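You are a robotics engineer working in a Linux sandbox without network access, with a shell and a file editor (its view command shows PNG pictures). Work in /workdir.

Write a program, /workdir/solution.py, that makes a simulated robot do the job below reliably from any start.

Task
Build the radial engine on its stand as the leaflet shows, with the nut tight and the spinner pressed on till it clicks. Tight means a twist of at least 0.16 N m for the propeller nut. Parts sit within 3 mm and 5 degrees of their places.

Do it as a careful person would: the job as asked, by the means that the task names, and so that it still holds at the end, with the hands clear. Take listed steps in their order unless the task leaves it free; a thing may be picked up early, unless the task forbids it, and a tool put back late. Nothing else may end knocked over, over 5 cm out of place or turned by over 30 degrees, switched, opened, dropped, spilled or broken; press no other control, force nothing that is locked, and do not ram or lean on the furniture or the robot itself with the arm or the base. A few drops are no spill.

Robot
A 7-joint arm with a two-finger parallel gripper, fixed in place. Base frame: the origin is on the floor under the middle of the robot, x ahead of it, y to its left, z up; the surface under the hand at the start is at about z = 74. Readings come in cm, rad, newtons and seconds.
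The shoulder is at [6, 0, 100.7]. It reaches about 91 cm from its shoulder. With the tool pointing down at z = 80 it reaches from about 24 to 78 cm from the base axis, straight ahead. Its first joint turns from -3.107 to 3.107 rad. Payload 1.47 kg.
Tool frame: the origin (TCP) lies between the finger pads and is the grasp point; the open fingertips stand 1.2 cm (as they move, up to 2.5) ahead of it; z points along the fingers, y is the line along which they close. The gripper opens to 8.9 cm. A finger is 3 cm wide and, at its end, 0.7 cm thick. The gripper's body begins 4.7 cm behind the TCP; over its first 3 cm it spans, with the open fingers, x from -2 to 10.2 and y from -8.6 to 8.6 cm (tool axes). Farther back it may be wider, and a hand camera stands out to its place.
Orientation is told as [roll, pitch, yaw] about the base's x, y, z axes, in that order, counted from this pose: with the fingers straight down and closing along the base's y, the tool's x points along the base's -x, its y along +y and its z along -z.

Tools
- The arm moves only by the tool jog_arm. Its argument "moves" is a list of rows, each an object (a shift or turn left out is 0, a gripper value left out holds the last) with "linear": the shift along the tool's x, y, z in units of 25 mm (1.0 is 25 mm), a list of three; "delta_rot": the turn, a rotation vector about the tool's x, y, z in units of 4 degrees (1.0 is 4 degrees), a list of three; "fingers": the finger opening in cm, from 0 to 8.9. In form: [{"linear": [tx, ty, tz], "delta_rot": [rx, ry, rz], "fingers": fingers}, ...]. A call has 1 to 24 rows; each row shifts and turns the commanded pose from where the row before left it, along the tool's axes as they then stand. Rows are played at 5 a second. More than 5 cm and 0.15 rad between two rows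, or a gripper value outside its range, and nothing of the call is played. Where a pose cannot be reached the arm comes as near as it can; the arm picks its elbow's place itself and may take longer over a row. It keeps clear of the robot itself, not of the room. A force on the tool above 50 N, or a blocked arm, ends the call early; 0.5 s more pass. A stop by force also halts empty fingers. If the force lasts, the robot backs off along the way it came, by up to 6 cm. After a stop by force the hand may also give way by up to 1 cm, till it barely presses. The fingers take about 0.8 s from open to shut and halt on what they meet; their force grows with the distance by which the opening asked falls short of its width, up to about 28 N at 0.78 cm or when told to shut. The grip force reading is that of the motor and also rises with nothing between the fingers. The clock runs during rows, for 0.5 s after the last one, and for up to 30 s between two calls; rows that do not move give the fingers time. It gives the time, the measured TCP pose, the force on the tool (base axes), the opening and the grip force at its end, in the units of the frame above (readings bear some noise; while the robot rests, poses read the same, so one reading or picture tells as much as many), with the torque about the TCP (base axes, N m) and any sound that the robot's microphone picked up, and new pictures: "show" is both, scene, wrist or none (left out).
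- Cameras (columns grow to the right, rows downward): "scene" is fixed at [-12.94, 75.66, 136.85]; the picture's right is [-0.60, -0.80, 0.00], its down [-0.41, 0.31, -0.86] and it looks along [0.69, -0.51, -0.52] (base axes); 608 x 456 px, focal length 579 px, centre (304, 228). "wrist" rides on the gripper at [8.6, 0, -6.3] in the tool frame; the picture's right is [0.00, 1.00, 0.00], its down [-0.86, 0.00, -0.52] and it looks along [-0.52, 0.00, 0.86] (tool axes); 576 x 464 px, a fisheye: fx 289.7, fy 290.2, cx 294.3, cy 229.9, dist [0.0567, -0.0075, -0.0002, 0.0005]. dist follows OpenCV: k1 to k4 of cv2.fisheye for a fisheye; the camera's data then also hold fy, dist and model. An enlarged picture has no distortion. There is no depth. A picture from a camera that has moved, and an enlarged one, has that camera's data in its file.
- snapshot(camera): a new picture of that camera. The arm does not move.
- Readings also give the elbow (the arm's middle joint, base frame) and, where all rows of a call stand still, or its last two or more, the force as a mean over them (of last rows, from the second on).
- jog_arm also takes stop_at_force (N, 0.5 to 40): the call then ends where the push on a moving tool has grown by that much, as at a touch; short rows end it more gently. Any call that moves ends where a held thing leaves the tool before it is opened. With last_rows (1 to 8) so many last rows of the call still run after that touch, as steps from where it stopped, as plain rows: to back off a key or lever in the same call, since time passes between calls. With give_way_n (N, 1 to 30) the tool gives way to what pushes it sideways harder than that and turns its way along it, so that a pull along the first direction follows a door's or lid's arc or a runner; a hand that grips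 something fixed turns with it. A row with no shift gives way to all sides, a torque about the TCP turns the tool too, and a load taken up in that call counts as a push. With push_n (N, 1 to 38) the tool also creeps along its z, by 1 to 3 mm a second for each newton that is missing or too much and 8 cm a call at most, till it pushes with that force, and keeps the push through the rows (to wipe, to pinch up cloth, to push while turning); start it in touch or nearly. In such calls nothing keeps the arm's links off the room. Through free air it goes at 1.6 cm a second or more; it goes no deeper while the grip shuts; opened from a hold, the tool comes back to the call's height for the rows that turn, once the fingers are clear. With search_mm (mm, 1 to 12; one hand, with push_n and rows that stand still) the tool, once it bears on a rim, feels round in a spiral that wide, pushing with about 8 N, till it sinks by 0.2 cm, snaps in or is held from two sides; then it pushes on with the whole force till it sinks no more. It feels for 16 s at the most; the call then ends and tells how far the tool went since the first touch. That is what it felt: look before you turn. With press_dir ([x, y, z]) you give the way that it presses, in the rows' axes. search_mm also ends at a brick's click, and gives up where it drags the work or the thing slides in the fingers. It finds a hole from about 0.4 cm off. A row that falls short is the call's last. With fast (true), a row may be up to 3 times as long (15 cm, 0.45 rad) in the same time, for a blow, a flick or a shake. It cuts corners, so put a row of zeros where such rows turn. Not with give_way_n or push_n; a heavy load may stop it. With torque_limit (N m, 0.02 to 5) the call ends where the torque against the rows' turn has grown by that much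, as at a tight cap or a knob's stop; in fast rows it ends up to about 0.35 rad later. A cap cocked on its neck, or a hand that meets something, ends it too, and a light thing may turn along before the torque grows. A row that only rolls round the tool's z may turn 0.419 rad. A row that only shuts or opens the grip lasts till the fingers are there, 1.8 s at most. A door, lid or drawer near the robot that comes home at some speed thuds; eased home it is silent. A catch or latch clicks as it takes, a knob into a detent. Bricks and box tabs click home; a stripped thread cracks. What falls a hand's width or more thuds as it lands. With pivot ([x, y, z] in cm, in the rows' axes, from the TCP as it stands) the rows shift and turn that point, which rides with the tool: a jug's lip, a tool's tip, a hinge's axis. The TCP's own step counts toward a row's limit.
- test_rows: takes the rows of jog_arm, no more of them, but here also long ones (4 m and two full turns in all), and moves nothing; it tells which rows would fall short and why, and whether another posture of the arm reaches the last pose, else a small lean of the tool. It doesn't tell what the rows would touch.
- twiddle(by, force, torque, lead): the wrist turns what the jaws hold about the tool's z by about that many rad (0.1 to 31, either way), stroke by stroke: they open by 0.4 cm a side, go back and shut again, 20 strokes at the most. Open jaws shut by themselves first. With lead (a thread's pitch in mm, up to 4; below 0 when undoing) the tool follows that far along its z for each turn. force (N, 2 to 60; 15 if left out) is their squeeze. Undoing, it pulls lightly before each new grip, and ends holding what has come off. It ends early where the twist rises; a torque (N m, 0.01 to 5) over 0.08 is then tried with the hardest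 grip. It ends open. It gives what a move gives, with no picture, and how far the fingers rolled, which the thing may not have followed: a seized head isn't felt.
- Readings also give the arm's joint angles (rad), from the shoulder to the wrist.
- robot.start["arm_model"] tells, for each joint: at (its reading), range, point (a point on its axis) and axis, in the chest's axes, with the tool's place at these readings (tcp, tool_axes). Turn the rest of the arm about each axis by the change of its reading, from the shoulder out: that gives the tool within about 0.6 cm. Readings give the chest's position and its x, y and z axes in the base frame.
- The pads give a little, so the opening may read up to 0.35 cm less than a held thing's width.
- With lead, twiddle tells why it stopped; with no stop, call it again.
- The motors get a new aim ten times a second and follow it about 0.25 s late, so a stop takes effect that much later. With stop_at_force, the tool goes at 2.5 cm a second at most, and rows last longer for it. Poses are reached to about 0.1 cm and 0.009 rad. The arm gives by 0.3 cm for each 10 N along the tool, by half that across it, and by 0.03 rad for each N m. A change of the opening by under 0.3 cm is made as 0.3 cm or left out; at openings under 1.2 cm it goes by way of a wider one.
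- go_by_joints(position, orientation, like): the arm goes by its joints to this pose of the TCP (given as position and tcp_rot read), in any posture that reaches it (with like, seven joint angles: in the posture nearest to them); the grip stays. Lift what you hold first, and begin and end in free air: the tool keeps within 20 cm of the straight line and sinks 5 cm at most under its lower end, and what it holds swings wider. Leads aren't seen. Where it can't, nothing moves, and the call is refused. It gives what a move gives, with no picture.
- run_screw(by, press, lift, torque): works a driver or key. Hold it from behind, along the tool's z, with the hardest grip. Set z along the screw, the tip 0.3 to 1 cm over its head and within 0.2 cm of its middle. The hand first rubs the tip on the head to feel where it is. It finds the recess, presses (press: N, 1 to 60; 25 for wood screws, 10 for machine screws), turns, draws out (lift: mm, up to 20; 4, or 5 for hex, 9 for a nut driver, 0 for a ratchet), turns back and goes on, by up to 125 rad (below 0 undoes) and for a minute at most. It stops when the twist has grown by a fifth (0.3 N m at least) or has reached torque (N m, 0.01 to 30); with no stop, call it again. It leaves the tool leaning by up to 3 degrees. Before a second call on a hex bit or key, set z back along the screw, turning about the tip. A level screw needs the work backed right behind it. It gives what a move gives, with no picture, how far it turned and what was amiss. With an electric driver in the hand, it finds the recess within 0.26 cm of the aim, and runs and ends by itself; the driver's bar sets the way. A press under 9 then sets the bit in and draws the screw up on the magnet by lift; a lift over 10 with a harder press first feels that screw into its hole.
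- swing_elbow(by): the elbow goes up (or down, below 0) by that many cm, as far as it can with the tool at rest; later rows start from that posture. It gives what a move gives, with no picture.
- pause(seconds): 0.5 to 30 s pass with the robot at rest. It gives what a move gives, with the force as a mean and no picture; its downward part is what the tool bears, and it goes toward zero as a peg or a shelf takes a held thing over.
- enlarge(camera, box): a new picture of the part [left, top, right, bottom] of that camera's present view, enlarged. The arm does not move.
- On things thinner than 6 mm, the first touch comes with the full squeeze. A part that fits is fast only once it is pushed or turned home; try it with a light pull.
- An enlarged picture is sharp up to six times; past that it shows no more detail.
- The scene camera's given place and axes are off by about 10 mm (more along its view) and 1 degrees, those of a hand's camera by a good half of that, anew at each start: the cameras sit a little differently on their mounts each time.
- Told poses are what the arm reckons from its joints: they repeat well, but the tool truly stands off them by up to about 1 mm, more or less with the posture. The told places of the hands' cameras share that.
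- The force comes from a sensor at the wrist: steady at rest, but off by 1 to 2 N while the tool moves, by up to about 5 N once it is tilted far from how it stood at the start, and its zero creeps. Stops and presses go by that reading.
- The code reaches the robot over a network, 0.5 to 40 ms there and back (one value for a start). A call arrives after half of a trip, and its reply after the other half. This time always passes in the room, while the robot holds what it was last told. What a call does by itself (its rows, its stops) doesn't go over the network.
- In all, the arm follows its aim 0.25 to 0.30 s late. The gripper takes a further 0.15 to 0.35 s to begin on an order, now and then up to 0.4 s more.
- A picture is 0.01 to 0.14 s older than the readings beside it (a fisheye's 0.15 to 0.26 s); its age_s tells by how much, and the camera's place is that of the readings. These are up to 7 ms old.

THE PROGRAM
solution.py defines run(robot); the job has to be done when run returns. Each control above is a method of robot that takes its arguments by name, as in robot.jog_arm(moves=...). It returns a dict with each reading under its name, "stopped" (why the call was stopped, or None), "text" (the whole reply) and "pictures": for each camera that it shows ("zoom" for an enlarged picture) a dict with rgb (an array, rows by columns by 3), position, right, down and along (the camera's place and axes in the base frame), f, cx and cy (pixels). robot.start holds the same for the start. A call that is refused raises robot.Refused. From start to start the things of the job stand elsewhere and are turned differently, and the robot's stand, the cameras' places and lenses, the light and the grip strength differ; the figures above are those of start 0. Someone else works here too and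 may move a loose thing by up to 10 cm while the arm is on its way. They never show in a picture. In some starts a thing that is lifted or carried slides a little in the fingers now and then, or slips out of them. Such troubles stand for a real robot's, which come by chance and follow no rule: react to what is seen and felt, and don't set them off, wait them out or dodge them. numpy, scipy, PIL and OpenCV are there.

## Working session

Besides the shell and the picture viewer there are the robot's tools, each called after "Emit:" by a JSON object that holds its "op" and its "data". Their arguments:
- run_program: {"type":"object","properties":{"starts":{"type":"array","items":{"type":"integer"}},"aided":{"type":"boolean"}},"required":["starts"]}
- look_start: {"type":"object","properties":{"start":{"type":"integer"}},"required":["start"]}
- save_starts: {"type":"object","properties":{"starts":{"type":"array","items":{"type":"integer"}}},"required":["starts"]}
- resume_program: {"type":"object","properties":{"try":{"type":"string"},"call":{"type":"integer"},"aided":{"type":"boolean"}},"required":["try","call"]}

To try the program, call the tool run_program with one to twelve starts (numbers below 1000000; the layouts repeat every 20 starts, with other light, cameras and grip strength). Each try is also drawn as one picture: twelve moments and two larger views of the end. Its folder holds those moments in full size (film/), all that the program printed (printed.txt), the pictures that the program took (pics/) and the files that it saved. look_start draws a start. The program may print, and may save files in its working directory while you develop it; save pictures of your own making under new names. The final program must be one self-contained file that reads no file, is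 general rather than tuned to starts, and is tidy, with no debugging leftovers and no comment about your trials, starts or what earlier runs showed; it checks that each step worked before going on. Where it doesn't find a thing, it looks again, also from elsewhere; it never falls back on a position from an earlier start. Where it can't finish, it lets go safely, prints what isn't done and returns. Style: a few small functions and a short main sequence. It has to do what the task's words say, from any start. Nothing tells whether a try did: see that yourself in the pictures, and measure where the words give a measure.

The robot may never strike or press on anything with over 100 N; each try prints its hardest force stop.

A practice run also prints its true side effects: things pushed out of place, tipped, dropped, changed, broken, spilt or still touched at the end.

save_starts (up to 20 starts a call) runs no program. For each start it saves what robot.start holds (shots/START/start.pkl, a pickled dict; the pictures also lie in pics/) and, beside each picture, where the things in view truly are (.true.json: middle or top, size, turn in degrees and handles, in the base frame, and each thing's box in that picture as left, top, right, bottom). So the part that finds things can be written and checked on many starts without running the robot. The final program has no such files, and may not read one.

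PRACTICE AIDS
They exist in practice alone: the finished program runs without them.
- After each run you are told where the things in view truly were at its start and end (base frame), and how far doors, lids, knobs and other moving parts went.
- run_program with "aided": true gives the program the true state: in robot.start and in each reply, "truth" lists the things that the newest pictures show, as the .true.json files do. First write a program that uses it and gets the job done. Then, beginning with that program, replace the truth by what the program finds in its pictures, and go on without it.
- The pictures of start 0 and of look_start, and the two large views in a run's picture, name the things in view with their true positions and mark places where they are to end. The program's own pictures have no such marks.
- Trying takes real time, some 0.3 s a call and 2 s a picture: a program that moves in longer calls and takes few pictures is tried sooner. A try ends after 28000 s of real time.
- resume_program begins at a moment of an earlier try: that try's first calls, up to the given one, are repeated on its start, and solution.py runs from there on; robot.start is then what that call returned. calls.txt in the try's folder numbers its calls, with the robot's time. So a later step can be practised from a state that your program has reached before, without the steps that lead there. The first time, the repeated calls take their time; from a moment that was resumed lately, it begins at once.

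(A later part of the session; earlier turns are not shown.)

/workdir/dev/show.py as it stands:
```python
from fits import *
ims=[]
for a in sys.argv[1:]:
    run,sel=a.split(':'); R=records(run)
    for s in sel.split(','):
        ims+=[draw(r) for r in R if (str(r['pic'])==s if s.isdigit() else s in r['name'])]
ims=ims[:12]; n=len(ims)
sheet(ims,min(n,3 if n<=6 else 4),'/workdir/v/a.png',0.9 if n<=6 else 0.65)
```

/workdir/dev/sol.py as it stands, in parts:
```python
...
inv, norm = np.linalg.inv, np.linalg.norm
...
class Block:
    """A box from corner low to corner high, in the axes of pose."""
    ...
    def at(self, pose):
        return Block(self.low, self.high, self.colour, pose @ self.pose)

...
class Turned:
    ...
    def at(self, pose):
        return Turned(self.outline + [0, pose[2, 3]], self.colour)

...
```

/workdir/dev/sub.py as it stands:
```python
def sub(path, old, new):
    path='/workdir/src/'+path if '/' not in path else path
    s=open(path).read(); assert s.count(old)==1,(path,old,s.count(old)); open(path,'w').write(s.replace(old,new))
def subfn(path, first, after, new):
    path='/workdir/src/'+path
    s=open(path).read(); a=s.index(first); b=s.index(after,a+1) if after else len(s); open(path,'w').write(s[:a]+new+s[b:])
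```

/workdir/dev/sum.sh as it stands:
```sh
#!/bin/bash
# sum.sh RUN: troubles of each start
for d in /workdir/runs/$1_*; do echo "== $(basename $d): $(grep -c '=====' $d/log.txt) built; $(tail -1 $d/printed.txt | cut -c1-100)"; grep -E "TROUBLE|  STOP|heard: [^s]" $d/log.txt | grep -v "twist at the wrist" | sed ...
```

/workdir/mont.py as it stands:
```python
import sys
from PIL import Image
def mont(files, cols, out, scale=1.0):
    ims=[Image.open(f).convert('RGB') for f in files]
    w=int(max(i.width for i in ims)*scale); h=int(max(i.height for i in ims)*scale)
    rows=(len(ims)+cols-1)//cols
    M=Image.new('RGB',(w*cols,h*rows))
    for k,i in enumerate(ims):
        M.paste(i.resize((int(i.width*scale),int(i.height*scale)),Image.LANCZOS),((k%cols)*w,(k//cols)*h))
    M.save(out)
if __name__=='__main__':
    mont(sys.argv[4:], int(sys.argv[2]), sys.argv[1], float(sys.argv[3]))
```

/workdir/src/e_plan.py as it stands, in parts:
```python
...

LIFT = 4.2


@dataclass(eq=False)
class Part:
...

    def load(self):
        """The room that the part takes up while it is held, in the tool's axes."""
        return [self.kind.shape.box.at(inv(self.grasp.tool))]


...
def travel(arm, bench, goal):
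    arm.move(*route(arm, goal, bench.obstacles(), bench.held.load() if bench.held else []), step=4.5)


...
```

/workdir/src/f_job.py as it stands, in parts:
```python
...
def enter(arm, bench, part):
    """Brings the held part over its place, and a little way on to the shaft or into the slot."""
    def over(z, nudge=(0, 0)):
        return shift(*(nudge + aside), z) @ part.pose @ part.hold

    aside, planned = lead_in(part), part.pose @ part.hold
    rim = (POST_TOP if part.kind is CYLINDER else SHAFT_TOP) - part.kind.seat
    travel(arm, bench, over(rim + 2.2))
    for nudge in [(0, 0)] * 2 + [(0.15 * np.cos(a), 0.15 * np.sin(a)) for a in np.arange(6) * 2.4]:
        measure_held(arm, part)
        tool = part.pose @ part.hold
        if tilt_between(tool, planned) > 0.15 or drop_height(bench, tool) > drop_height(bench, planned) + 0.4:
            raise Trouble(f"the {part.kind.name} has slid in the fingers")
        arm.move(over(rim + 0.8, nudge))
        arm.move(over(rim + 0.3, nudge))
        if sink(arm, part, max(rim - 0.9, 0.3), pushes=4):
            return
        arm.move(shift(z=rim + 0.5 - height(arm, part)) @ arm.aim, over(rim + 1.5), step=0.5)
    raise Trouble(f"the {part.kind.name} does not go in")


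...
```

```bash
cd /workdir/dev && python - <<'EOF'
from sub import *
sub('e_plan.py','''LIFT = 4.2
''','''LIFT = 4.2
SAG = 3.0  # how much lower a part may hang if it slides or swings in the fingers
''')
sub('e_plan.py','''    def load(self):
        """The room that the part takes up while it is held, in the tool's axes."""
        return [self.kind.shape.box.at(inv(self.grasp.tool))]
''','''    def load(self, sag=0.0):
        """The room that the part takes up while it is held, in the tool's axes."""
        box = self.kind.shape.box
        return [Block(box.low - (0, 0, sag), box.high).at(inv(self.grasp.tool))]
''')
sub('e_plan.py','bench.held.load() if','bench.held.load(SAG) if')
sub('f_job.py','over(rim + 2.2)','over(rim + SAG)')
EOF
bash build.sh dev/debug.py; cd ../runs; ls 044_start73/pics/*.png | xargs -n1 basename | sed 's/.png//' | awk -F_ '$1>160 && $1<260' | tr '\n' ' '; echo; sed -n '150,192p' 044_start73/calls.txt | tr '\n' ';' | sed 's/jog_arm/j/g; s/ s / /g'; echo;  ls 044_start75/pics/*.png | xargs -n1 basename | sed 's/.png//' | awk -F_ '$1>150 && $1<230' | tr '\n' ' '; echo; sed -n '135,168p' 044_start75/calls.txt | tr '\n' ';' | sed 's/jog_arm/j/g; s/ s / /g'
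```

```text
166_zoom 170_zoom 180_zoom 196_zoom 199_zoom 202_zoom 224_wrist 227_wrist 230_wrist 233_wrist 237_wrist 240_wrist 243_zoom 246_zoom 250_zoom 253_zoom 256_zoom 
150 270.4 j;151 271.9 pause;152 271.9 enlarge;153 273.1 j;154 274.1 j;155 276.0 j;156 277.4 j;157 278.8 j;158 279.9 j;159 281.3 j;160 282.6 j;161 284.2 j;162 285.7 j;163 288.5 j;164 290.2 j;165 291.7 pause;166 291.8 enlarge;167 294.8 j;168 296.3 pause;169 296.3 enlarge;170 301.7 j;171 303.2 pause;172 303.3 enlarge;173 305.3 j;174 309.1 j;175 310.4 j;176 311.8 j;177 314.5 j;178 315.9 j;179 316.7 swing_elbow;180 322.1 j;181 325.7 j;182 328.3 j;183 332.1 j;184 333.3 j;185 334.8 j;186 336.0 j;187 339.0 j;188 344.4 j;189 346.1 j;190 347.6 pause;191 347.6 snapshot;192 351.0 j;
160_zoom 165_zoom 175_zoom 198_wrist 201_wrist 205_wrist 208_wrist 211_wrist 214_wrist 218_zoom 221_zoom 224_zoom 227_zoom 
135 271.0 j;136 273.8 j;137 275.3 pause;138 275.4 enlarge;139 276.6 j;140 277.4 j;141 278.6 j;142 281.4 j;143 282.8 j;144 284.8 j;145 287.4 j;146 288.9 pause;147 289.0 enlarge;148 290.2 j;149 291.2 j;150 293.4 j;151 294.8 j;152 296.4 j;153 297.9 j;154 299.2 j;155 300.4 j;156 301.3 swing_elbow;157 306.7 j;158 310.1 j;159 312.8 j;160 316.4 j;161 317.6 j;162 319.2 j;163 320.4 j;164 323.7 j;165 329.1 j;166 330.1 j;167 331.6 pause;168 331.7 snapshot;
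```

```bash
cd /workdir/runs && python /workdir/mont.py /workdir/v/a.png 3 0.7 044_start73/pics/{180,196,199,202}_zoom.png 044_start75/pics/{165,175}_zoom.png
```

```text
(no output)
```

View /workdir/v/a.png

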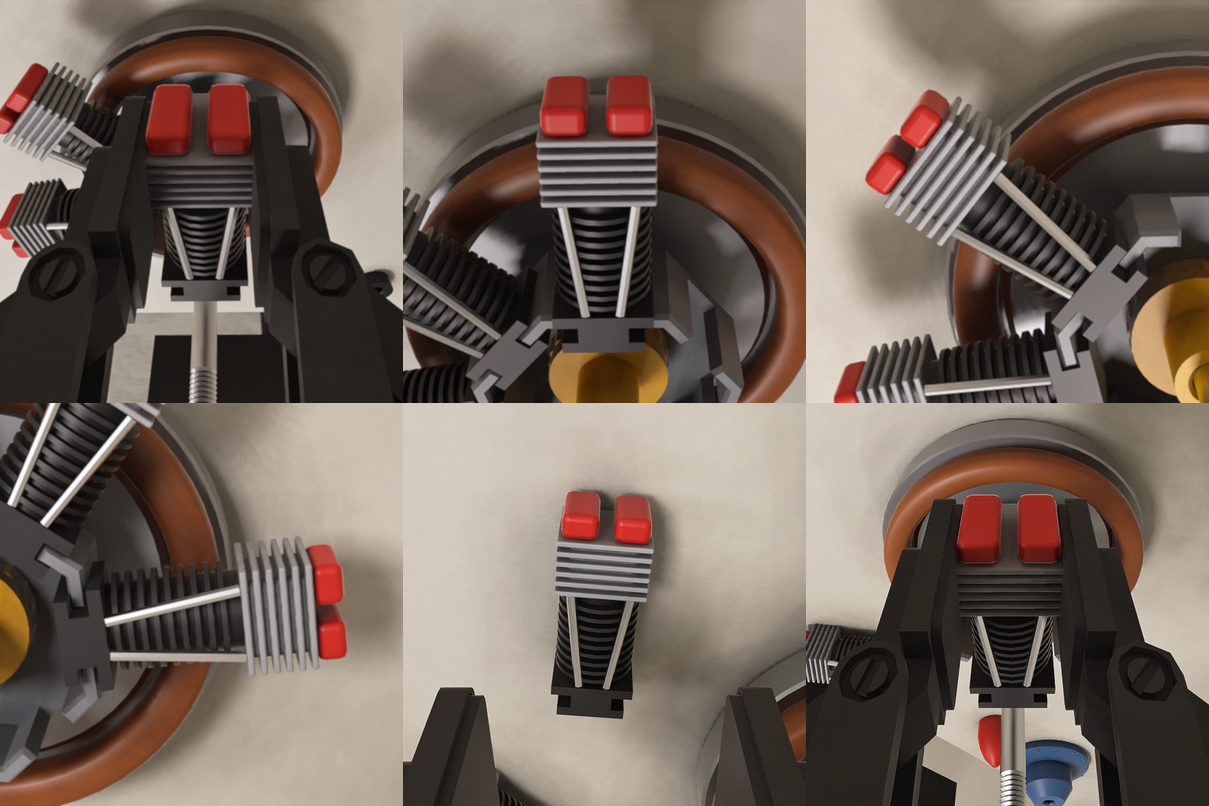

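Emit:
{"op": "run_program", "data": {"starts": [79,80,81,82,83,84,85,86,87,88,89,90], "aided": true}}

```text
start 79: the program ran to its end; ended at 1036 s after 522 calls; force stops 0; side effects: none; picture: runs/051_start79/film.png
truly, at the start (base frame, cm): exhaust ring middle [73.5, 32.2, 74.7], turned 36.0 degrees; cam gear middle [14.3, 54.3, 75.7], turned 55.0 degrees; nose case middle [63.4, 7.8, 75.5], turned 132.0 degrees; ignition ring middle [31.4, 23.9, 74.5], turned 14.0 degrees; drive washer middle [57.2, 29.2, 74.5], turned -130.0 degrees; two-blade propeller middle [19.0, 78.4, 74.6], turned -45.0 degrees; pressure washer middle [56.1, 10.4, 74.4], turned 130.0 degrees; engine cylinder middle [31.5, 64.5, 75.2], turned -53.0 degrees; engine cylinder middle [9.8, 61.9, 75.2], turned 173.0 degrees; engine cylinder middle [12.4, 70.2, 75.2], turned 90.0 degrees; engine cylinder middle [24.7, 56.4, 75.2], turned -143.0 degrees; engine cylinder middle [41.1, 57.4, 75.2], turned -78.0 degrees; engine cylinder middle [39.2, 33.4, 75.2], turned -105.0 degrees; engine cylinder middle [7.1, 79.1, 75.2], turned -123.0 degrees; propeller nut middle [46.5, 20.7, 74.5], turned 141.0 degrees; spinner middle [57.6, 40.9, 75.4], turned -8.0 degrees
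truly, at the end (base frame, cm): exhaust ring middle [33.2, 47.4, 76.3], turned 77.0 degrees; nose case middle [33.2, 47.4, 81.5], turned -169.0 degrees; ignition ring middle [33.3, 47.4, 81.3], turned 30.0 degrees; drive washer middle [33.2, 47.4, 83.5], turned -100.0 degrees; two-blade propeller middle [33.2, 47.3, 84.6], turned -45.0 degrees; pressure washer middle [33.3, 47.4, 85.7], turned 176.0 degrees; engine cylinder middle [37.3, 51.5, 78.7], turned 45.0 degrees; engine cylinder middle [32.6, 53.1, 78.7], turned 96.0 degrees; engine cylinder middle [27.8, 45.4, 78.7], turned -161.0 degrees; engine cylinder middle [28.3, 50.4, 78.7], turned 148.0 degrees; engine cylinder middle [36.3, 42.5, 78.7], turned -58.0 degrees; engine cylinder middle [39.0, 46.7, 78.7], turned -6.0 degrees; engine cylinder middle [31.3, 41.9, 78.7], turned -109.0 degrees; propeller nut middle [33.2, 47.4, 86.7], turned 171.0 degrees; spinner middle [33.2, 47.4, 88.8], turned 6.0 degrees; crankcase stand middle [33.2, 47.4, 81.1], turned -45.0 degrees
The engine is built.

start 80: the program ran to its end; ended at 1126 s after 558 calls; force stops 0; side effects: none; picture: runs/051_start80/film.png
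truly, at the start (base frame, cm): exhaust ring middle [55.4, 3.5, 74.7], turned -147.0 degrees; cam gear middle [39.0, -16.2, 75.7], turned -39.0 degrees; nose case middle [40.3, -3.1, 75.5], turned 31.0 degrees; ignition ring middle [65.3, -12.5, 74.5], turned -83.0 degrees; drive washer middle [57.9, -17.6, 74.5], turned 101.0 degrees; two-blade propeller middle [54.7, 44.9, 74.6], turned -74.0 degrees; pressure washer middle [53.4, -19.2, 74.4], turned -92.0 degrees; engine cylinder middle [40.9, 7.2, 75.2], turned 14.0 degrees; engine cylinder middle [64.9, 22.6, 75.2], turned -51.0 degrees; engine cylinder middle [42.8, 31.7, 75.2], turned -49.0 degrees; engine cylinder middle [39.2, 44.2, 75.2], turned -80.0 degrees; engine cylinder middle [64.0, 31.5, 75.2], turned -120.0 degrees; engine cylinder middle [54.8, 62.3, 75.2], turned 178.0 degrees; engine cylinder middle [62.8, 46.5, 75.2], turned 94.0 degrees; propeller nut middle [46.6, -14.4, 74.5], turned -58.0 degrees; spinner middle [40.5, 21.8, 75.4], turned -78.0 degrees
truly, at the end (base frame, cm): exhaust ring middle [52.0, 19.9, 76.3], turned -110.0 degrees; nose case middle [52.0, 20.0, 81.5], turned 60.0 degrees; ignition ring middle [52.0, 20.0, 81.3], turned -52.0 degrees; drive washer middle [52.0, 20.1, 83.5], turned 147.0 degrees; two-blade propeller middle [52.0, 20.0, 84.6], turned -89.0 degrees; pressure washer middle [52.0, 20.1, 85.7], turned -45.0 degrees; engine cylinder middle [55.6, 24.5, 78.7], turned 51.0 degrees; engine cylinder middle [55.6, 15.5, 78.7], turned -51.0 degrees; engine cylinder middle [57.8, 20.0, 78.7], turned 0.0 degrees; engine cylinder middle [50.7, 25.7, 78.7], turned 103.0 degrees; engine cylinder middle [50.7, 14.4, 78.7], turned -103.0 degrees; engine cylinder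 middle [46.8, 17.5, 78.7], turned -154.0 degrees; engine cylinder middle [46.8, 22.5, 78.7], turned 154.0 degrees; propeller nut middle [52.0, 20.0, 86.7], turned -12.0 degrees; spinner middle [52.0, 20.0, 88.8], turned -139.0 degrees; crankcase stand middle [52.0, 20.0, 81.1], turned -90.0 degrees
Trouble: the cam gear was missed
The engine is built.

start 81: the program ran to its end; ended at 974 s after 492 calls; force stops 0; side effects: none; picture: runs/051_start81/film.png
truly, at the start (base frame, cm): exhaust ring middle [23.6, -49.2, 74.7], turned -74.0 degrees; cam gear middle [39.7, -23.7, 75.7], turned 79.0 degrees; nose case middle [8.1, -45.2, 75.5], turned -133.0 degrees; ignition ring middle [14.8, -25.6, 74.5], turned 63.0 degrees; drive washer middle [12.4, -36.1, 74.5], turned -33.0 degrees; two-blade propeller middle [52.4, -21.2, 74.6], turned -134.0 degrees; pressure washer middle [-1.2, -47.4, 74.4], turned -27.0 degrees; engine cylinder middle [26.3, -18.8, 75.2], turned 40.0 degrees; engine cylinder middle [48.6, -13.7, 75.2], turned 31.0 degrees; engine cylinder middle [37.8, -15.2, 75.2], turned -21.0 degrees; engine cylinder middle [45.6, -3.3, 75.2], turned 15.0 degrees; engine cylinder middle [34.5, -7.6, 75.2], turned 14.0 degrees; engine cylinder middle [69.2, -25.8, 75.2], turned 176.0 degrees; engine cylinder middle [60.4, -3.7, 75.2], turned -148.0 degrees; propeller nut middle [29.2, -66.0, 74.5], turned 60.0 degrees; spinner middle [17.2, -66.5, 75.4], turned -101.0 degrees
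truly, at the end (base frame, cm): exhaust ring middle [29.7, -29.7, 76.3], turned -43.0 degrees; nose case middle [29.7, -29.7, 81.5], turned -105.0 degrees; ignition ring middle [29.7, -29.7, 81.3], turned 80.0 degrees; drive washer middle [29.7, -29.7, 83.5], turned -3.0 degrees; two-blade propeller middle [29.7, -29.7, 84.6], turned -135.0 degrees; pressure washer middle [29.7, -29.8, 85.7], turned 18.0 degrees; engine cylinder middle [35.4, -29.0, 78.7], turned 6.0 degrees; engine cylinder middle [32.8, -24.8, 78.7], turned 58.0 degrees; engine cylinder middle [33.8, -33.8, 78.7], turned -45.0 degrees; engine cylinder middle [24.8, -32.8, 78.7], turned -148.0 degrees; engine cylinder middle [29.1, -35.5, 78.7], turned -96.0 degrees; engine cylinder middle [24.2, -27.8, 78.7], turned 161.0 degrees; engine cylinder middle [27.8, -24.2, 78.7], turned 109.0 degrees; propeller nut middle [29.7, -29.7, 86.7], turned 75.0 degrees; spinner middle [29.7, -29.7, 88.8], turned -71.0 degrees; leaflet middle [55.7, -49.8, 87.3], turned -134.0 degrees
The engine is built.

start 82: the program ran to its end; ended at 1299 s after 648 calls; force stops 0; side effects: none; picture: runs/051_start82/film.png
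truly, at the start (base frame, cm): exhaust ring middle [57.3, 9.5, 74.7], turned -89.0 degrees; cam gear middle [38.7, -17.9, 75.7], turned -90.0 degrees; nose case middle [60.8, -19.0, 75.5], turned 32.0 degrees; ignition ring middle [61.2, -1.8, 74.5], turned -88.0 degrees; drive washer middle [48.6, -12.9, 74.5], turned -17.0 degrees; two-blade propeller middle [62.6, 55.5, 74.6], turned 9.0 degrees; pressure washer middle [47.9, -6.8, 74.4], turned 170.0 degrees; engine cylinder middle [63.8, 20.0, 75.2], turned -149.0 degrees; engine cylinder middle [64.5, 39.7, 75.2], turned -54.0 degrees; engine cylinder middle [43.7, 51.1, 75.2], turned 105.0 degrees; engine cylinder middle [41.8, 61.5, 75.2], turned -30.0 degrees; engine cylinder middle [53.4, 37.1, 75.2], turned 141.0 degrees; engine cylinder middle [40.0, 42.2, 75.2], turned 180.0 degrees; engine cylinder middle [52.8, 67.9, 75.2], turned 32.0 degrees; propeller nut middle [38.8, 20.0, 74.5], turned -105.0 degrees; spinner middle [38.7, 14.3, 75.4], turned -153.0 degrees
truly, at the end (base frame, cm): exhaust ring middle [52.1, 25.1, 76.3], turned -53.0 degrees; nose case middle [52.0, 25.0, 81.5], turned 75.0 degrees; ignition ring middle [52.0, 25.0, 81.3], turned -54.0 degrees; drive washer middle [52.0, 25.1, 83.5], turned 30.0 degrees; two-blade propeller middle [52.0, 25.1, 84.6], turned 90.0 degrees; pressure washer middle [52.0, 25.1, 85.7], turned -144.0 degrees; engine cylinder middle [55.6, 20.5, 78.7], turned -51.0 degrees; engine cylinder middle [57.8, 25.0, 78.7], turned 0.0 degrees; engine cylinder middle [55.6, 29.6, 78.7], turned 51.0 degrees; engine cylinder middle [50.7, 19.4, 78.7], turned -103.0 degrees; engine cylinder middle [50.7, 30.7, 78.7], turned 103.0 degrees; engine cylinder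 middle [46.8, 27.5, 78.7], turned 154.0 degrees; engine cylinder middle [46.8, 22.5, 78.7], turned -154.0 degrees; propeller nut middle [52.0, 25.0, 86.7], turned -104.0 degrees; spinner middle [52.0, 25.0, 88.8], turned -153.0 degrees; crankcase stand middle [52.0, 25.0, 81.1], turned -90.0 degrees
Trouble: the cylinder has slid in the fingers
Trouble: the ignition ring was missed
The engine is built.

start 83: the program ran to its end; ended at 1644 s after 813 calls; force stops 0; side effects: none; picture: runs/051_start83/film.png
truly, at the start (base frame, cm): exhaust ring middle [42.3, 36.3, 74.7], turned -42.0 degrees; cam gear middle [11.3, 42.5, 75.7], turned 98.0 degrees; nose case middle [27.8, 30.4, 75.5], turned -41.0 degrees; ignition ring middle [57.7, 10.7, 74.5], turned -30.0 degrees; drive washer middle [40.6, 21.2, 74.5], turned -176.0 degrees; two-blade propeller middle [14.4, 79.4, 74.6], turned 139.0 degrees; pressure washer middle [63.6, 25.3, 74.4], turned -126.0 degrees; engine cylinder middle [27.5, 63.3, 75.2], turned 79.0 degrees; engine cylinder middle [16.5, 36.9, 75.2], turned 122.0 degrees; engine cylinder middle [9.1, 68.0, 75.2], turned 28.0 degrees; engine cylinder middle [9.5, 52.6, 75.2], turned 73.0 degrees; engine cylinder middle [6.1, 58.8, 75.2], turned -145.0 degrees; engine cylinder middle [-1.6, 64.8, 75.2], turned 85.0 degrees; engine cylinder middle [1.6, 77.1, 75.2], turned -28.0 degrees; propeller nut middle [42.1, 14.8, 74.5], turned 96.0 degrees; spinner middle [49.0, 45.6, 75.4], turned 87.0 degrees
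truly, at the end (base frame, cm): exhaust ring middle [26.2, 47.4, 76.3], turned -17.0 degrees; nose case middle [26.2, 47.4, 81.5], turned -31.0 degrees; ignition ring middle [26.2, 47.4, 81.3], turned 30.0 degrees; drive washer middle [26.2, 47.4, 83.5], turned -147.0 degrees; two-blade propeller middle [26.2, 47.4, 84.6], turned 135.0 degrees; pressure washer middle [26.2, 47.4, 85.7], turned -82.0 degrees; engine cylinder middle [30.3, 51.5, 78.7], turned 45.0 degrees; engine cylinder middle [25.5, 53.1, 78.7], turned 96.0 degrees; engine cylinder middle [29.2, 42.5, 78.7], turned -58.0 degrees; engine cylinder middle [31.9, 46.7, 78.7], turned -6.0 degrees; engine cylinder middle [21.3, 50.5, 78.7], turned 148.0 degrees; engine cylinder middle [20.7, 45.5, 78.7], turned -161.0 degrees; engine cylinder middle [24.3, 41.9, 78.7], turned -109.0 degrees; propeller nut middle [41.2, 14.5, 75.4], turned 91.0 degrees; spinner middle [49.0, 45.6, 75.4], turned 87.0 degrees
Trouble: the cylinder has slid in the fingers
Trouble: stopped in row 7: the held thing left the tool; the commanded pose is now the measured one
Trouble: no propeller nut where it was expected
Trouble: no propeller nut where it was expected
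Trouble: no propeller nut where it was expected
Trouble: no propeller nut where it was expected
Trouble: no propeller nut where it was expected
Trouble: no propeller nut where it was expected
Trouble: no propeller nut where it was expected
Not mounted: propeller nut, spinner

start 84: the program ran to its end; ended at 1009 s after 517 calls; force stops 0; side effects: none; picture: runs/051_start84/film.png
truly, at the start (base frame, cm): exhaust ring middle [75.5, -19.1, 74.7], turned -158.0 degrees; cam gear middle [51.9, 4.7, 75.7], turned 44.0 degrees; nose case middle [57.7, -9.5, 75.5], turned -110.0 degrees; ignition ring middle [62.4, 2.5, 74.5], turned 105.0 degrees; drive washer middle [54.4, 30.1, 74.5], turned 162.0 degrees; two-blade propeller middle [70.9, 43.1, 74.6], turned -92.0 degrees; pressure washer middle [66.4, -6.9, 74.4], turned 121.0 degrees; engine cylinder middle [46.2, 26.0, 75.2], turned -68.0 degrees; engine cylinder middle [60.1, 37.4, 75.2], turned 119.0 degrees; engine cylinder middle [51.7, 49.0, 75.2], turned 63.0 degrees; engine cylinder middle [48.5, 39.3, 75.2], turned -120.0 degrees; engine cylinder middle [65.8, 34.8, 75.2], turned -88.0 degrees; engine cylinder middle [53.5, 62.9, 75.2], turned -115.0 degrees; engine cylinder middle [63.6, 54.2, 75.2], turned 132.0 degrees; propeller nut middle [45.4, -7.3, 74.5], turned 176.0 degrees; spinner middle [48.4, -15.1, 75.4], turned 172.0 degrees
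truly, at the end (base frame, cm): exhaust ring middle [62.0, 20.0, 76.3], turned -116.0 degrees; nose case middle [62.0, 20.1, 81.5], turned -79.0 degrees; ignition ring middle [62.0, 20.1, 81.3], turned 120.0 degrees; drive washer middle [62.0, 20.0, 83.5], turned 147.0 degrees; two-blade propeller middle [62.0, 20.0, 84.6], turned -90.0 degrees; pressure washer middle [62.0, 20.0, 85.7], turned 150.0 degrees; engine cylinder middle [60.7, 14.4, 78.7], turned -103.0 degrees; engine cylinder middle [60.7, 25.7, 78.7], turned 103.0 degrees; engine cylinder middle [65.6, 24.6, 78.7], turned 51.0 degrees; engine cylinder middle [67.8, 20.0, 78.7], turned 0.0 degrees; engine cylinder middle [65.6, 15.5, 78.7], turned -51.0 degrees; engine cylinder middle [56.8, 17.5, 78.7], turned -154.0 degrees; engine cylinder middle [56.8, 22.5, 78.7], turned 154.0 degrees; propeller nut middle [62.0, 20.0, 86.7], turned -150.0 degrees; spinner middle [62.0, 20.0, 88.8], turned -143.0 degrees; crankcase stand middle [62.0, 20.0, 81.1], turned -90.0 degrees
The engine is built.

start 85: the program ran to its end; ended at 1172 s after 597 calls; force stops 0; side effects: none; picture: runs/051_start85/film.png
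truly, at the start (base frame, cm): exhaust ring middle [53.5, -3.2, 74.7], turned -88.0 degrees; cam gear middle [40.3, 19.9, 75.7], turned -17.0 degrees; nose case middle [45.6, -16.6, 75.5], turned -105.0 degrees; ignition ring middle [67.0, -12.2, 74.5], turned -106.0 degrees; drive washer middle [40.8, 2.4, 74.5], turned 57.0 degrees; two-blade propeller middle [61.5, 56.6, 74.6], turned 89.0 degrees; pressure washer middle [66.8, 4.1, 74.4], turned 137.0 degrees; engine cylinder middle [55.9, 40.4, 75.2], turned 115.0 degrees; engine cylinder middle [79.0, 42.7, 75.2], turned 108.0 degrees; engine cylinder middle [67.4, 26.0, 75.2], turned 52.0 degrees; engine cylinder middle [46.1, 45.0, 75.2], turned -129.0 degrees; engine cylinder middle [39.9, 31.6, 75.2], turned -170.0 degrees; engine cylinder middle [43.0, 58.2, 75.2], turned 158.0 degrees; engine cylinder middle [54.6, 56.0, 75.2], turned 23.0 degrees; propeller nut middle [45.3, 7.8, 74.5], turned 30.0 degrees; spinner middle [55.6, 8.5, 75.4], turned 146.0 degrees
truly, at the end (base frame, cm): exhaust ring middle [52.0, 20.0, 76.3], turned -63.0 degrees; nose case middle [52.0, 20.0, 81.5], turned -60.0 degrees; ignition ring middle [52.0, 20.0, 81.3], turned -75.0 degrees; drive washer middle [52.0, 20.0, 83.5], turned 72.0 degrees; two-blade propeller middle [52.0, 20.0, 84.6], turned 90.0 degrees; pressure washer middle [52.0, 20.1, 85.7], turned 152.0 degrees; engine cylinder middle [57.8, 20.0, 78.7], turned 0.0 degrees; engine cylinder middle [50.7, 14.4, 78.7], turned -103.0 degrees; engine cylinder middle [55.6, 24.5, 78.7], turned 52.0 degrees; engine cylinder middle [55.6, 15.5, 78.7], turned -51.0 degrees; engine cylinder middle [50.7, 25.6, 78.7], turned 103.0 degrees; engine cylinder middle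 [46.8, 17.4, 78.7], turned -154.0 degrees; engine cylinder middle [46.8, 22.5, 78.7], turned 154.0 degrees; propeller nut middle [52.0, 20.0, 86.7], turned 45.0 degrees; spinner middle [52.0, 20.0, 88.8], turned 162.0 degrees; crankcase stand middle [52.0, 20.0, 81.1], turned -90.0 degrees
Trouble: the arm fell short
The engine is built.

start 86: the program ran to its end; ended at 1285 s after 624 calls; force stops 0; side effects: none; picture: runs/051_start86/film.png
truly, at the start (base frame, cm): exhaust ring middle [61.1, -8.1, 74.7], turned 0.0 degrees; cam gear middle [60.6, 21.9, 75.7], turned 169.0 degrees; nose case middle [47.1, -10.8, 75.5], turned -46.0 degrees; ignition ring middle [77.6, -24.2, 74.5], turned 134.0 degrees; drive washer middle [55.0, -24.6, 74.5], turned -137.0 degrees; two-blade propeller middle [66.9, 34.7, 74.6], turned -93.0 degrees; pressure washer middle [54.4, -31.4, 74.4], turned 92.0 degrees; engine cylinder middle [45.2, 11.5, 75.2], turned -95.0 degrees; engine cylinder middle [53.2, 22.6, 75.2], turned -176.0 degrees; engine cylinder middle [46.4, 35.1, 75.2], turned -167.0 degrees; engine cylinder middle [49.2, 49.1, 75.2], turned 84.0 degrees; engine cylinder middle [55.6, 27.6, 75.2], turned 168.0 degrees; engine cylinder middle [77.2, 40.2, 75.2], turned -116.0 degrees; engine cylinder middle [42.1, 50.5, 75.2], turned 49.0 degrees; propeller nut middle [73.2, -1.6, 74.5], turned 163.0 degrees; spinner middle [48.7, -20.3, 75.4], turned -157.0 degrees
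truly, at the end (base frame, cm): exhaust ring middle [57.1, 10.0, 76.3], turned 16.0 degrees; nose case middle [57.0, 10.1, 81.5], turned -16.0 degrees; ignition ring middle [57.0, 10.1, 81.3], turned 155.0 degrees; drive washer middle [57.0, 10.1, 83.5], turned -106.0 degrees; two-blade propeller middle [57.0, 10.0, 84.6], turned -90.0 degrees; pressure washer middle [57.0, 10.0, 85.7], turned 136.0 degrees; engine cylinder middle [55.7, 4.4, 78.7], turned -103.0 degrees; engine cylinder middle [55.7, 15.7, 78.7], turned 103.0 degrees; engine cylinder middle [60.6, 5.5, 78.7], turned -51.0 degrees; engine cylinder middle [51.8, 12.6, 78.7], turned 154.0 degrees; engine cylinder middle [60.6, 14.5, 78.7], turned 51.0 degrees; engine cylinder middle [62.8, 10.0, 78.7], turned 0.0 degrees; engine cylinder middle [51.8, 7.5, 78.7], turned -154.0 degrees; propeller nut middle [57.0, 10.0, 86.7], turned -121.0 degrees; spinner middle [57.0, 10.0, 88.8], turned -127.0 degrees; crankcase stand middle [57.0, 10.0, 81.1], turned -90.0 degrees
Trouble: the cylinder has slid in the fingers
Trouble: the hand cannot get at the propeller nut
The engine is built.

start 87: the program ran to its end; ended at 1054 s after 537 calls; force stops 0; side effects: none; picture: runs/051_start87/film.png
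truly, at the start (base frame, cm): exhaust ring middle [61.5, 29.4, 74.7], turned -126.0 degrees; cam gear middle [31.2, 31.3, 75.7], turned 65.0 degrees; nose case middle [51.0, 47.2, 75.5], turned 28.0 degrees; ignition ring middle [65.0, 10.0, 74.5], turned -80.0 degrees; drive washer middle [57.7, 42.6, 74.5], turned 131.0 degrees; two-blade propeller middle [23.2, 75.8, 74.6], turned 130.0 degrees; pressure washer middle [79.7, 33.0, 74.4], turned -78.0 degrees; engine cylinder middle [23.1, 57.2, 75.2], turned 68.0 degrees; engine cylinder middle [2.6, 62.2, 75.2], turned 129.0 degrees; engine cylinder middle [16.9, 70.3, 75.2], turned 117.0 degrees; engine cylinder middle [21.7, 40.3, 75.2], turned -40.0 degrees; engine cylinder middle [13.6, 50.0, 75.2], turned -123.0 degrees; engine cylinder middle [32.0, 56.5, 75.2], turned 62.0 degrees; engine cylinder middle [39.6, 63.2, 75.2], turned -56.0 degrees; propeller nut middle [44.1, 26.4, 74.5], turned 91.0 degrees; spinner middle [49.3, 23.9, 75.4], turned 73.0 degrees
truly, at the end (base frame, cm): exhaust ring middle [36.8, 44.0, 76.3], turned -86.0 degrees; nose case middle [36.8, 43.9, 81.5], turned 43.0 degrees; ignition ring middle [36.8, 43.9, 81.3], turned -36.0 degrees; drive washer middle [36.8, 43.9, 83.5], turned 146.0 degrees; two-blade propeller middle [36.8, 43.9, 84.6], turned 135.0 degrees; pressure washer middle [36.8, 43.9, 85.7], turned -48.0 degrees; engine cylinder middle [36.1, 49.6, 78.7], turned 96.0 degrees; engine cylinder middle [34.8, 38.4, 78.7], turned -109.0 degrees; engine cylinder middle [31.3, 41.9, 78.7], turned -161.0 degrees; engine cylinder middle [39.8, 38.9, 78.7], turned -58.0 degrees; engine cylinder middle [31.9, 46.9, 78.7], turned 148.0 degrees; engine cylinder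 middle [40.8, 47.9, 78.7], turned 45.0 degrees; engine cylinder middle [42.5, 43.2, 78.7], turned -6.0 degrees; propeller nut middle [36.8, 43.8, 86.7], turned 106.0 degrees; spinner middle [36.8, 43.8, 88.8], turned 103.0 degrees; crankcase stand middle [36.8, 43.8, 81.1], turned -45.0 degrees
The engine is built.

start 88: the program ran to its end; ended at 1355 s after 706 calls; force stops 0; side effects: rad plate on the floor; picture: runs/051_start88/film.png
truly, at the start (base frame, cm): exhaust ring middle [44.0, -30.8, 74.7], turned -138.0 degrees; cam gear middle [60.7, -28.8, 75.7], turned 113.0 degrees; nose case middle [37.0, -49.6, 75.5], turned 168.0 degrees; ignition ring middle [24.5, -29.0, 74.5], turned -11.0 degrees; drive washer middle [42.6, -16.4, 74.5], turned 53.0 degrees; two-blade propeller middle [83.2, -5.3, 74.6], turned 153.0 degrees; pressure washer middle [14.2, -40.5, 74.4], turned 95.0 degrees; engine cylinder middle [76.6, -17.6, 75.2], turned -44.0 degrees; engine cylinder middle [57.0, -6.0, 75.2], turned -172.0 degrees; engine cylinder middle [44.8, -8.4, 75.2], turned -76.0 degrees; engine cylinder middle [64.4, -1.8, 75.2], turned -111.0 degrees; engine cylinder middle [72.3, 13.1, 75.2], turned -153.0 degrees; engine cylinder middle [87.9, 11.3, 75.2], turned -171.0 degrees; engine cylinder middle [60.5, 7.6, 75.2], turned 56.0 degrees; propeller nut middle [27.9, -37.7, 74.5], turned -117.0 degrees; spinner middle [24.8, -48.0, 75.4], turned -173.0 degrees
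truly, at the end (base frame, cm): exhaust ring middle [54.4, -19.0, 76.3], turned -138.0 degrees; nose case middle [54.5, -19.1, 81.5], turned -164.0 degrees; ignition ring middle [54.5, -19.1, 81.3], turned 16.0 degrees; drive washer middle [54.5, -19.1, 83.5], turned 113.0 degrees; two-blade propeller middle [54.4, -19.1, 84.6], turned -134.0 degrees; engine cylinder middle [60.2, -18.4, 78.7], turned 6.0 degrees; engine cylinder middle [53.8, -24.8, 78.7], turned -96.0 degrees; engine cylinder middle [58.5, -23.2, 78.7], turned -45.0 degrees; engine cylinder middle [49.5, -22.2, 78.7], turned -148.0 degrees; engine cylinder middle [49.0, -17.2, 78.7], turned 161.0 degrees; engine cylinder middle [52.5, -13.6, 78.7], turned 109.0 degrees; engine cylinder middle [57.5, -14.2, 78.7], turned 58.0 degrees; propeller nut middle [27.9, -37.7, 74.5], turned -117.0 degrees; spinner middle [24.8, -48.0, 75.4], turned -173.0 degrees; crankcase stand middle [54.4, -19.1, 81.1], turned -135.0 degrees; leaflet middle [78.2, -42.8, 87.3], turned -133.0 degrees
Trouble: the ignition ring has slid in the fingers
Trouble: stopped in row 24: the held thing left the tool; the commanded pose is now the measured one
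Trouble: no pressure washer where it was expected
Trouble: no pressure washer where it was expected
Trouble: no pressure washer where it was expected
Trouble: the arm fell short
Trouble: the arm fell short
Trouble: the arm fell short
Trouble: the arm fell short
Not mounted: pressure washer, propeller nut, spinner

start 89: the program ran to its end; ended at 1068 s after 538 calls; force stops 0; side effects: none; picture: runs/051_start89/film.png
truly, at the start (base frame, cm): exhaust ring middle [46.7, 40.1, 74.7], turned 45.0 degrees; cam gear middle [10.7, 52.2, 75.7], turned -18.0 degrees; nose case middle [42.3, 25.5, 75.5], turned 51.0 degrees; ignition ring middle [57.3, 33.4, 74.5], turned 72.0 degrees; drive washer middle [19.0, 38.0, 74.5], turned 24.0 degrees; two-blade propeller middle [26.5, 72.0, 74.6], turned -48.0 degrees; pressure washer middle [32.1, 25.7, 74.4], turned 24.0 degrees; engine cylinder middle [9.0, 61.1, 75.2], turned 43.0 degrees; engine cylinder middle [41.3, 58.6, 75.2], turned -93.0 degrees; engine cylinder middle [-0.8, 61.1, 75.2], turned 145.0 degrees; engine cylinder middle [3.8, 77.2, 75.2], turned 171.0 degrees; engine cylinder middle [20.9, 60.8, 75.2], turned -105.0 degrees; engine cylinder middle [12.2, 69.7, 75.2], turned 27.0 degrees; engine cylinder middle [16.0, 46.0, 75.2], turned -166.0 degrees; propeller nut middle [50.6, 29.7, 74.5], turned 37.0 degrees; spinner middle [48.3, 17.7, 75.4], turned -8.0 degrees
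truly, at the end (base frame, cm): exhaust ring middle [29.7, 50.9, 76.3], turned 70.0 degrees; nose case middle [29.7, 50.9, 81.5], turned 82.0 degrees; ignition ring middle [29.7, 50.9, 81.3], turned 104.0 degrees; drive washer middle [29.7, 50.9, 83.5], turned 25.0 degrees; two-blade propeller middle [29.7, 50.9, 84.6], turned -45.0 degrees; pressure washer middle [29.7, 50.9, 85.7], turned 39.0 degrees; engine cylinder middle [33.8, 55.0, 78.7], turned 45.0 degrees; engine cylinder middle [35.4, 50.3, 78.7], turned -6.0 degrees; engine cylinder middle [24.2, 49.0, 78.7], turned -161.0 degrees; engine cylinder middle [27.8, 45.5, 78.7], turned -109.0 degrees; engine cylinder middle [24.8, 54.0, 78.7], turned 148.0 degrees; engine cylinder middle [32.8, 46.0, 78.7], turned -58.0 degrees; engine cylinder middle [29.1, 56.7, 78.7], turned 96.0 degrees; propeller nut middle [29.7, 50.9, 86.7], turned 66.0 degrees; spinner middle [29.7, 50.9, 88.8], turned 38.0 degrees; crankcase stand middle [29.7, 50.9, 81.1], turned -45.0 degrees
The engine is built.

start 90: the program ran to its end; ended at 1185 s after 608 calls; force stops 0; side effects: none; picture: runs/051_start90/film.png
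truly, at the start (base frame, cm): exhaust ring middle [61.9, 41.3, 74.7], turned -30.0 degrees; cam gear middle [68.7, 26.7, 75.7], turned 105.0 degrees; nose case middle [78.0, 34.8, 75.5], turned 92.0 degrees; ignition ring middle [73.7, 17.0, 74.5], turned 104.0 degrees; drive washer middle [51.8, 20.7, 74.5], turned -119.0 degrees; two-blade propeller middle [38.5, 70.8, 74.6], turned 139.0 degrees; pressure washer middle [64.6, 15.9, 74.4], turned -104.0 degrees; engine cylinder middle [7.9, 69.8, 75.2], turned 137.0 degrees; engine cylinder middle [33.4, 57.7, 75.2], turned -177.0 degrees; engine cylinder middle [24.2, 72.5, 75.2], turned 96.0 degrees; engine cylinder middle [16.1, 59.8, 75.2], turned -94.0 degrees; engine cylinder middle [46.7, 30.6, 75.2], turned -103.0 degrees; engine cylinder middle [38.9, 39.4, 75.2], turned 157.0 degrees; engine cylinder middle [32.1, 66.8, 75.2], turned 25.0 degrees; propeller nut middle [47.0, 40.1, 74.5], turned 148.0 degrees; spinner middle [56.9, 30.0, 75.4], turned 48.0 degrees
truly, at the end (base frame, cm): exhaust ring middle [43.7, 50.9, 76.3], turned -43.0 degrees; nose case middle [43.9, 50.9, 81.5], turned 120.0 degrees; ignition ring middle [43.9, 51.0, 81.3], turned 148.0 degrees; drive washer middle [43.9, 50.9, 83.5], turned -90.0 degrees; two-blade propeller middle [43.9, 50.9, 84.6], turned 136.0 degrees; pressure washer middle [43.9, 51.0, 85.7], turned -60.0 degrees; engine cylinder middle [47.9, 55.0, 78.7], turned 45.0 degrees; engine cylinder middle [43.2, 56.7, 78.7], turned 96.0 degrees; engine cylinder middle [38.4, 49.0, 78.7], turned -161.0 degrees; engine cylinder middle [42.0, 45.4, 78.7], turned -109.0 degrees; engine cylinder middle [46.9, 46.0, 78.7], turned -58.0 degrees; engine cylinder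 middle [38.9, 54.0, 78.7], turned 148.0 degrees; engine cylinder middle [49.6, 50.3, 78.7], turned -6.0 degrees; propeller nut middle [43.8, 50.9, 86.7], turned -144.0 degrees; spinner middle [43.8, 50.9, 88.8], turned 76.0 degrees; crankcase stand middle [43.8, 50.9, 81.1], turned -45.0 degrees
Trouble: the fingers met something on the way to the exhaust ring
The engine is built.
```

```bash
cd /workdir && bash dev/sum.sh 051 5 | cut -c1-200 | head -60; grep -n -B6 -A3 "left the tool" runs/051_start83/log.txt | cut -c1-250 | head -30; echo; grep -n -B6 -A3 "left the tool" runs/051_start88/log.txt | cut -c1-250 | head -30
```

```text
== 051_start79: 16 built; The engine is built.
== 051_start80: 16 built; The engine is built.
[72 t151] take TROUBLE the cam gear was missed
== 051_start81: 16 built; The engine is built.
== 051_start82: 16 built; The engine is built.
[198 t351] enter TROUBLE the cylinder has slid in the fingers
[414 t749] take TROUBLE the ignition ring was missed
== 051_start83: 14 built; Not mounted: propeller nut, spinner
[226 t396] enter TROUBLE the cylinder has slid in the fingers
[501 t891]   STOP jog_arm stopped in row 7: the held thing left the tool [41.97, 14.73, 81.0] F [0.2, -0.5, -0.5]
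[501 t893] install TROUBLE stopped in row 7: the held thing left the tool
[544 t998] install TROUBLE no propeller nut where it was expected
[588 t1104] install TROUBLE no propeller nut where it was expected
== 051_start84: 16 built; The engine is built.
== 051_start85: 16 built; The engine is built.
[210 t366] set_down TROUBLE the arm fell short
== 051_start86: 16 built; The engine is built.
[177 t324] enter TROUBLE the cylinder has slid in the fingers
[509 t915] install TROUBLE the hand cannot get at the propeller nut
== 051_start87: 16 built; The engine is built.
== 051_start88: 13 built; Not mounted: pressure washer, propeller nut, spinner
[356 t615] enter TROUBLE the ignition ring has slid in the fingers
[502 t885]   STOP jog_arm stopped in row 24: the held thing left the tool [47.7, -27.32, 92.8] F [-0.3, -0.1, 0.0]
[502 t891] enter TROUBLE stopped in row 24: the held thing left the tool
[504 t892]   TEXT jog_arm heard: thud, thud
[546 t999] install TROUBLE no pressure washer where it was expected
== 051_start89: 16 built; The engine is built.
== 051_start90: 16 built; The engine is built.
[40 t89] take TROUBLE the fingers met something on the way to the exhaust ring
258-[490 t875]   fit pressure washer q=0.81 d=[ 0.03 -0.01  0.03] r(deg)=[ 0.31 -0.04  0.  ] err [-0.05 -0.09  0.01] yaw 0.0 truetilt 0
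259-[490 t875] install (1.1s) =====pressure washer
260-[490 t875] CHECKPOINT propeller nut
261-[495 t884]   fit propeller nut q=0.80 d=[ 0.07 -0.03 -0.  ] r(deg)=[0. 0. 0.] err [-0.07 -0.07  0.05] yaw 0.0 truetilt 0
262-[500 t891] take (0.0s) propeller nut post [ 0.39 38.98 76.74 -1.19 -0.    0.  ] w 2.75 q [ 0.25  0.15  0.14  2.55 -0.04  0.45 -1.16] F [-0.1, -0.5, -0.4]
263-[500 t891] plan_lift (0.0s) aside 0.0 3
264:[501 t891]   STOP jog_arm stopped in row 7: the held thing left the tool; the commanded pose is now the measured one [41.97, 14.73, 81.0] F [0.2, -0.5, -0.5]
265:[501 t893] install TROUBLE stopped in row 7: the held thing left the tool; the commanded pose is now the measured one post [ 0.39 38.87 81.   -1.18 -0.   -0.  ] w 0.0 q [ 0.25  0.02  0.14  2.54 -0.01  0.58 -1.18] F [0.2, -0.5, -0.5]
266-[502 t893]   TEXT swing_elbow out of reach, approached as far as the arm can: row 1
267-[505 t899] clear_hand (0.0s) post [ 0.39 38.84 88.98 -1.18 -0.   -0.  ] w 0.79 q [ 0.25 -0.17  0.14  2.46  0.03  0.85 -1.2 ] F [0.2, -0.6, -0.1]
268-[506 t902] withdraw (0.0s) post [  0.39  53.98 107.93  -1.57   0.     0.  ] w 0.79 q [ 0.26  0.23  0.15  1.44 -0.03  1.48 -1.55] F [0.2, -0.7, -0.6]

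247-[490 t864]   fit propeller q=0.79 d=[-0.01  0.04  0.13] r(deg)=[-0.13  0.03 -0.16] err [ 0.07 -0.    0.18] yaw 0.0 truetilt 0
248-[490 t864] install (3.1s) =====propeller
249-[490 t864] CHECKPOINT pressure washer
250-[495 t876]   fit pressure washer q=0.89 d=[-0.13  0.03  0.  ] r(deg)=[ 0.  0. -0.] err [ 0.04 -0.06  0.  ] yaw 0.0 truetilt 0
251-[500 t883] take (0.0s) pressure washer post [-1.37 41.35 76.74 -1.11 -0.   -0.  ] w 2.16 q [-1.09  0.21 -0.27  2.46  0.12  0.48 -1.2 ] F [0.3, -0.5, 0.0]
252-[500 t883] plan_lift (0.0s) aside 0.0 3
253:[502 t885]   STOP jog_arm stopped in row 24: the held thing left the tool; the commanded pose is now the measured one [47.7, -27.32, 92.8] F [-0.3, -0.1, 0.0]
254:[502 t891] enter TROUBLE stopped in row 24: the held thing left the tool; the commanded pose is now the measured one post [-0.58 49.85 92.8  -1.15 -0.   -0.  ] w 0.0 q [-0.71  0.13  0.14  2.   -0.02  1.01 -1.13] F [-0.3, -0.1, 0.0]
255-[503 t891]   TEXT swing_elbow out of reach, approached as far as the arm can: row 1
256-[504 t892]   TEXT jog_arm heard: thud, thud
257-[506 t897] clear_hand (0.0s) post [ -0.58  49.81 100.73  -1.15  -0.    -0.  ] w 0.79 q [-0.71  0.07  0.13  1.84 -0.01  1.23 -1.14] F [-0.3, -0.5, -0.3]
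```

```bash
cd /workdir && cat > solution.py <<'EOF'
def run(robot):
    s = robot.start
    print({k: s[k] for k in ("position", "tcp_rot", "force", "grip_width", "finger_force", "stopped")})
    robot.pause(seconds=0.5)
    r = robot.enlarge(camera="wrist", box=[230, 210, 360, 340])
    print([(t["name"][-8:], t["centre"], t.get("tilt")) for t in r["truth"] if "washer" in t["name"]])
EOF
sed -n '498,505p' runs/051_start88/calls.txt; cd dev; python show.py 051_start83:495,544,588,632 2>&1 | tail -3
```

```text
498 878.7 s jog_arm
499 881.4 s jog_arm
500 882.8 s jog_arm
501 884.7 s jog_arm
502 890.6 s jog_arm
503 891.5 s swing_elbow
504 892.9 s jog_arm
505 894.4 s jog_arm
```

Emit:
{"op": "resume_program", "data": {"try": "runs/051_start88", "call": 501, "aided": true}}

```text
start 88: the program ran to its end; ended at 886 s after 2 calls; force stops 0; side effects: rad plate is still touched; picture: runs/052_start88/film.png
truly, at the start (base frame, cm): exhaust ring middle [44.0, -30.8, 74.7], turned -138.0 degrees; cam gear middle [60.7, -28.8, 75.7], turned 113.0 degrees; nose case middle [37.0, -49.6, 75.5], turned 168.0 degrees; ignition ring middle [24.5, -29.0, 74.5], turned -11.0 degrees; drive washer middle [42.6, -16.4, 74.5], turned 53.0 degrees; two-blade propeller middle [83.2, -5.3, 74.6], turned 153.0 degrees; pressure washer middle [14.2, -40.5, 74.4], turned 95.0 degrees; engine cylinder middle [76.6, -17.6, 75.2], turned -44.0 degrees; engine cylinder middle [57.0, -6.0, 75.2], turned -172.0 degrees; engine cylinder middle [44.8, -8.4, 75.2], turned -76.0 degrees; engine cylinder middle [64.4, -1.8, 75.2], turned -111.0 degrees; engine cylinder middle [72.3, 13.1, 75.2], turned -153.0 degrees; engine cylinder middle [87.9, 11.3, 75.2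], turned -171.0 degrees; engine cylinder middle [60.5, 7.6, 75.2], turned 56.0 degrees; propeller nut middle [27.9, -37.7, 74.5], turned -117.0 degrees; spinner middle [24.8, -48.0, 75.4], turned -173.0 degrees
truly, at the end (base frame, cm): exhaust ring middle [54.4, -19.0, 76.3], turned -138.0 degrees; nose case middle [54.5, -19.1, 81.5], turned -164.0 degrees; ignition ring middle [54.5, -19.1, 81.3], turned 16.0 degrees; drive washer middle [54.5, -19.1, 83.5], turned 113.0 degrees; two-blade propeller middle [54.4, -19.1, 84.6], turned -135.0 degrees; pressure washer middle [14.2, -40.5, 78.6], turned 95.0 degrees; engine cylinder middle [60.2, -18.4, 78.7], turned 6.0 degrees; engine cylinder middle [53.8, -24.8, 78.7], turned -96.0 degrees; engine cylinder middle [58.5, -23.2, 78.7], turned -45.0 degrees; engine cylinder middle [49.5, -22.2, 78.7], turned -148.0 degrees; engine cylinder middle [49.0, -17.2, 78.7], turned 161.0 degrees; engine cylinder middle [52.5, -13.6, 78.7], turned 109.0 degrees; engine cylinder middle [57.5, -14.2, 78.7], turned 58.0 degrees; propeller nut middle [27.9, -37.7, 74.5], turned -117.0 degrees; spinner middle [24.8, -48.0, 75.4], turned -173.0 degrees
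{'position': [14.22, -40.5, 80.9], 'tcp_rot': [0.002, 0.0, 2.88], 'force': [0.0, -0.4, -0.3], 'grip_width': 2.16, 'finger_force': 28.1, 'stopped': None}
[('e washer', [54.5, -19.1, 83.5], 0), ('e washer', [14.2, -40.5, 78.6], 0)]
```

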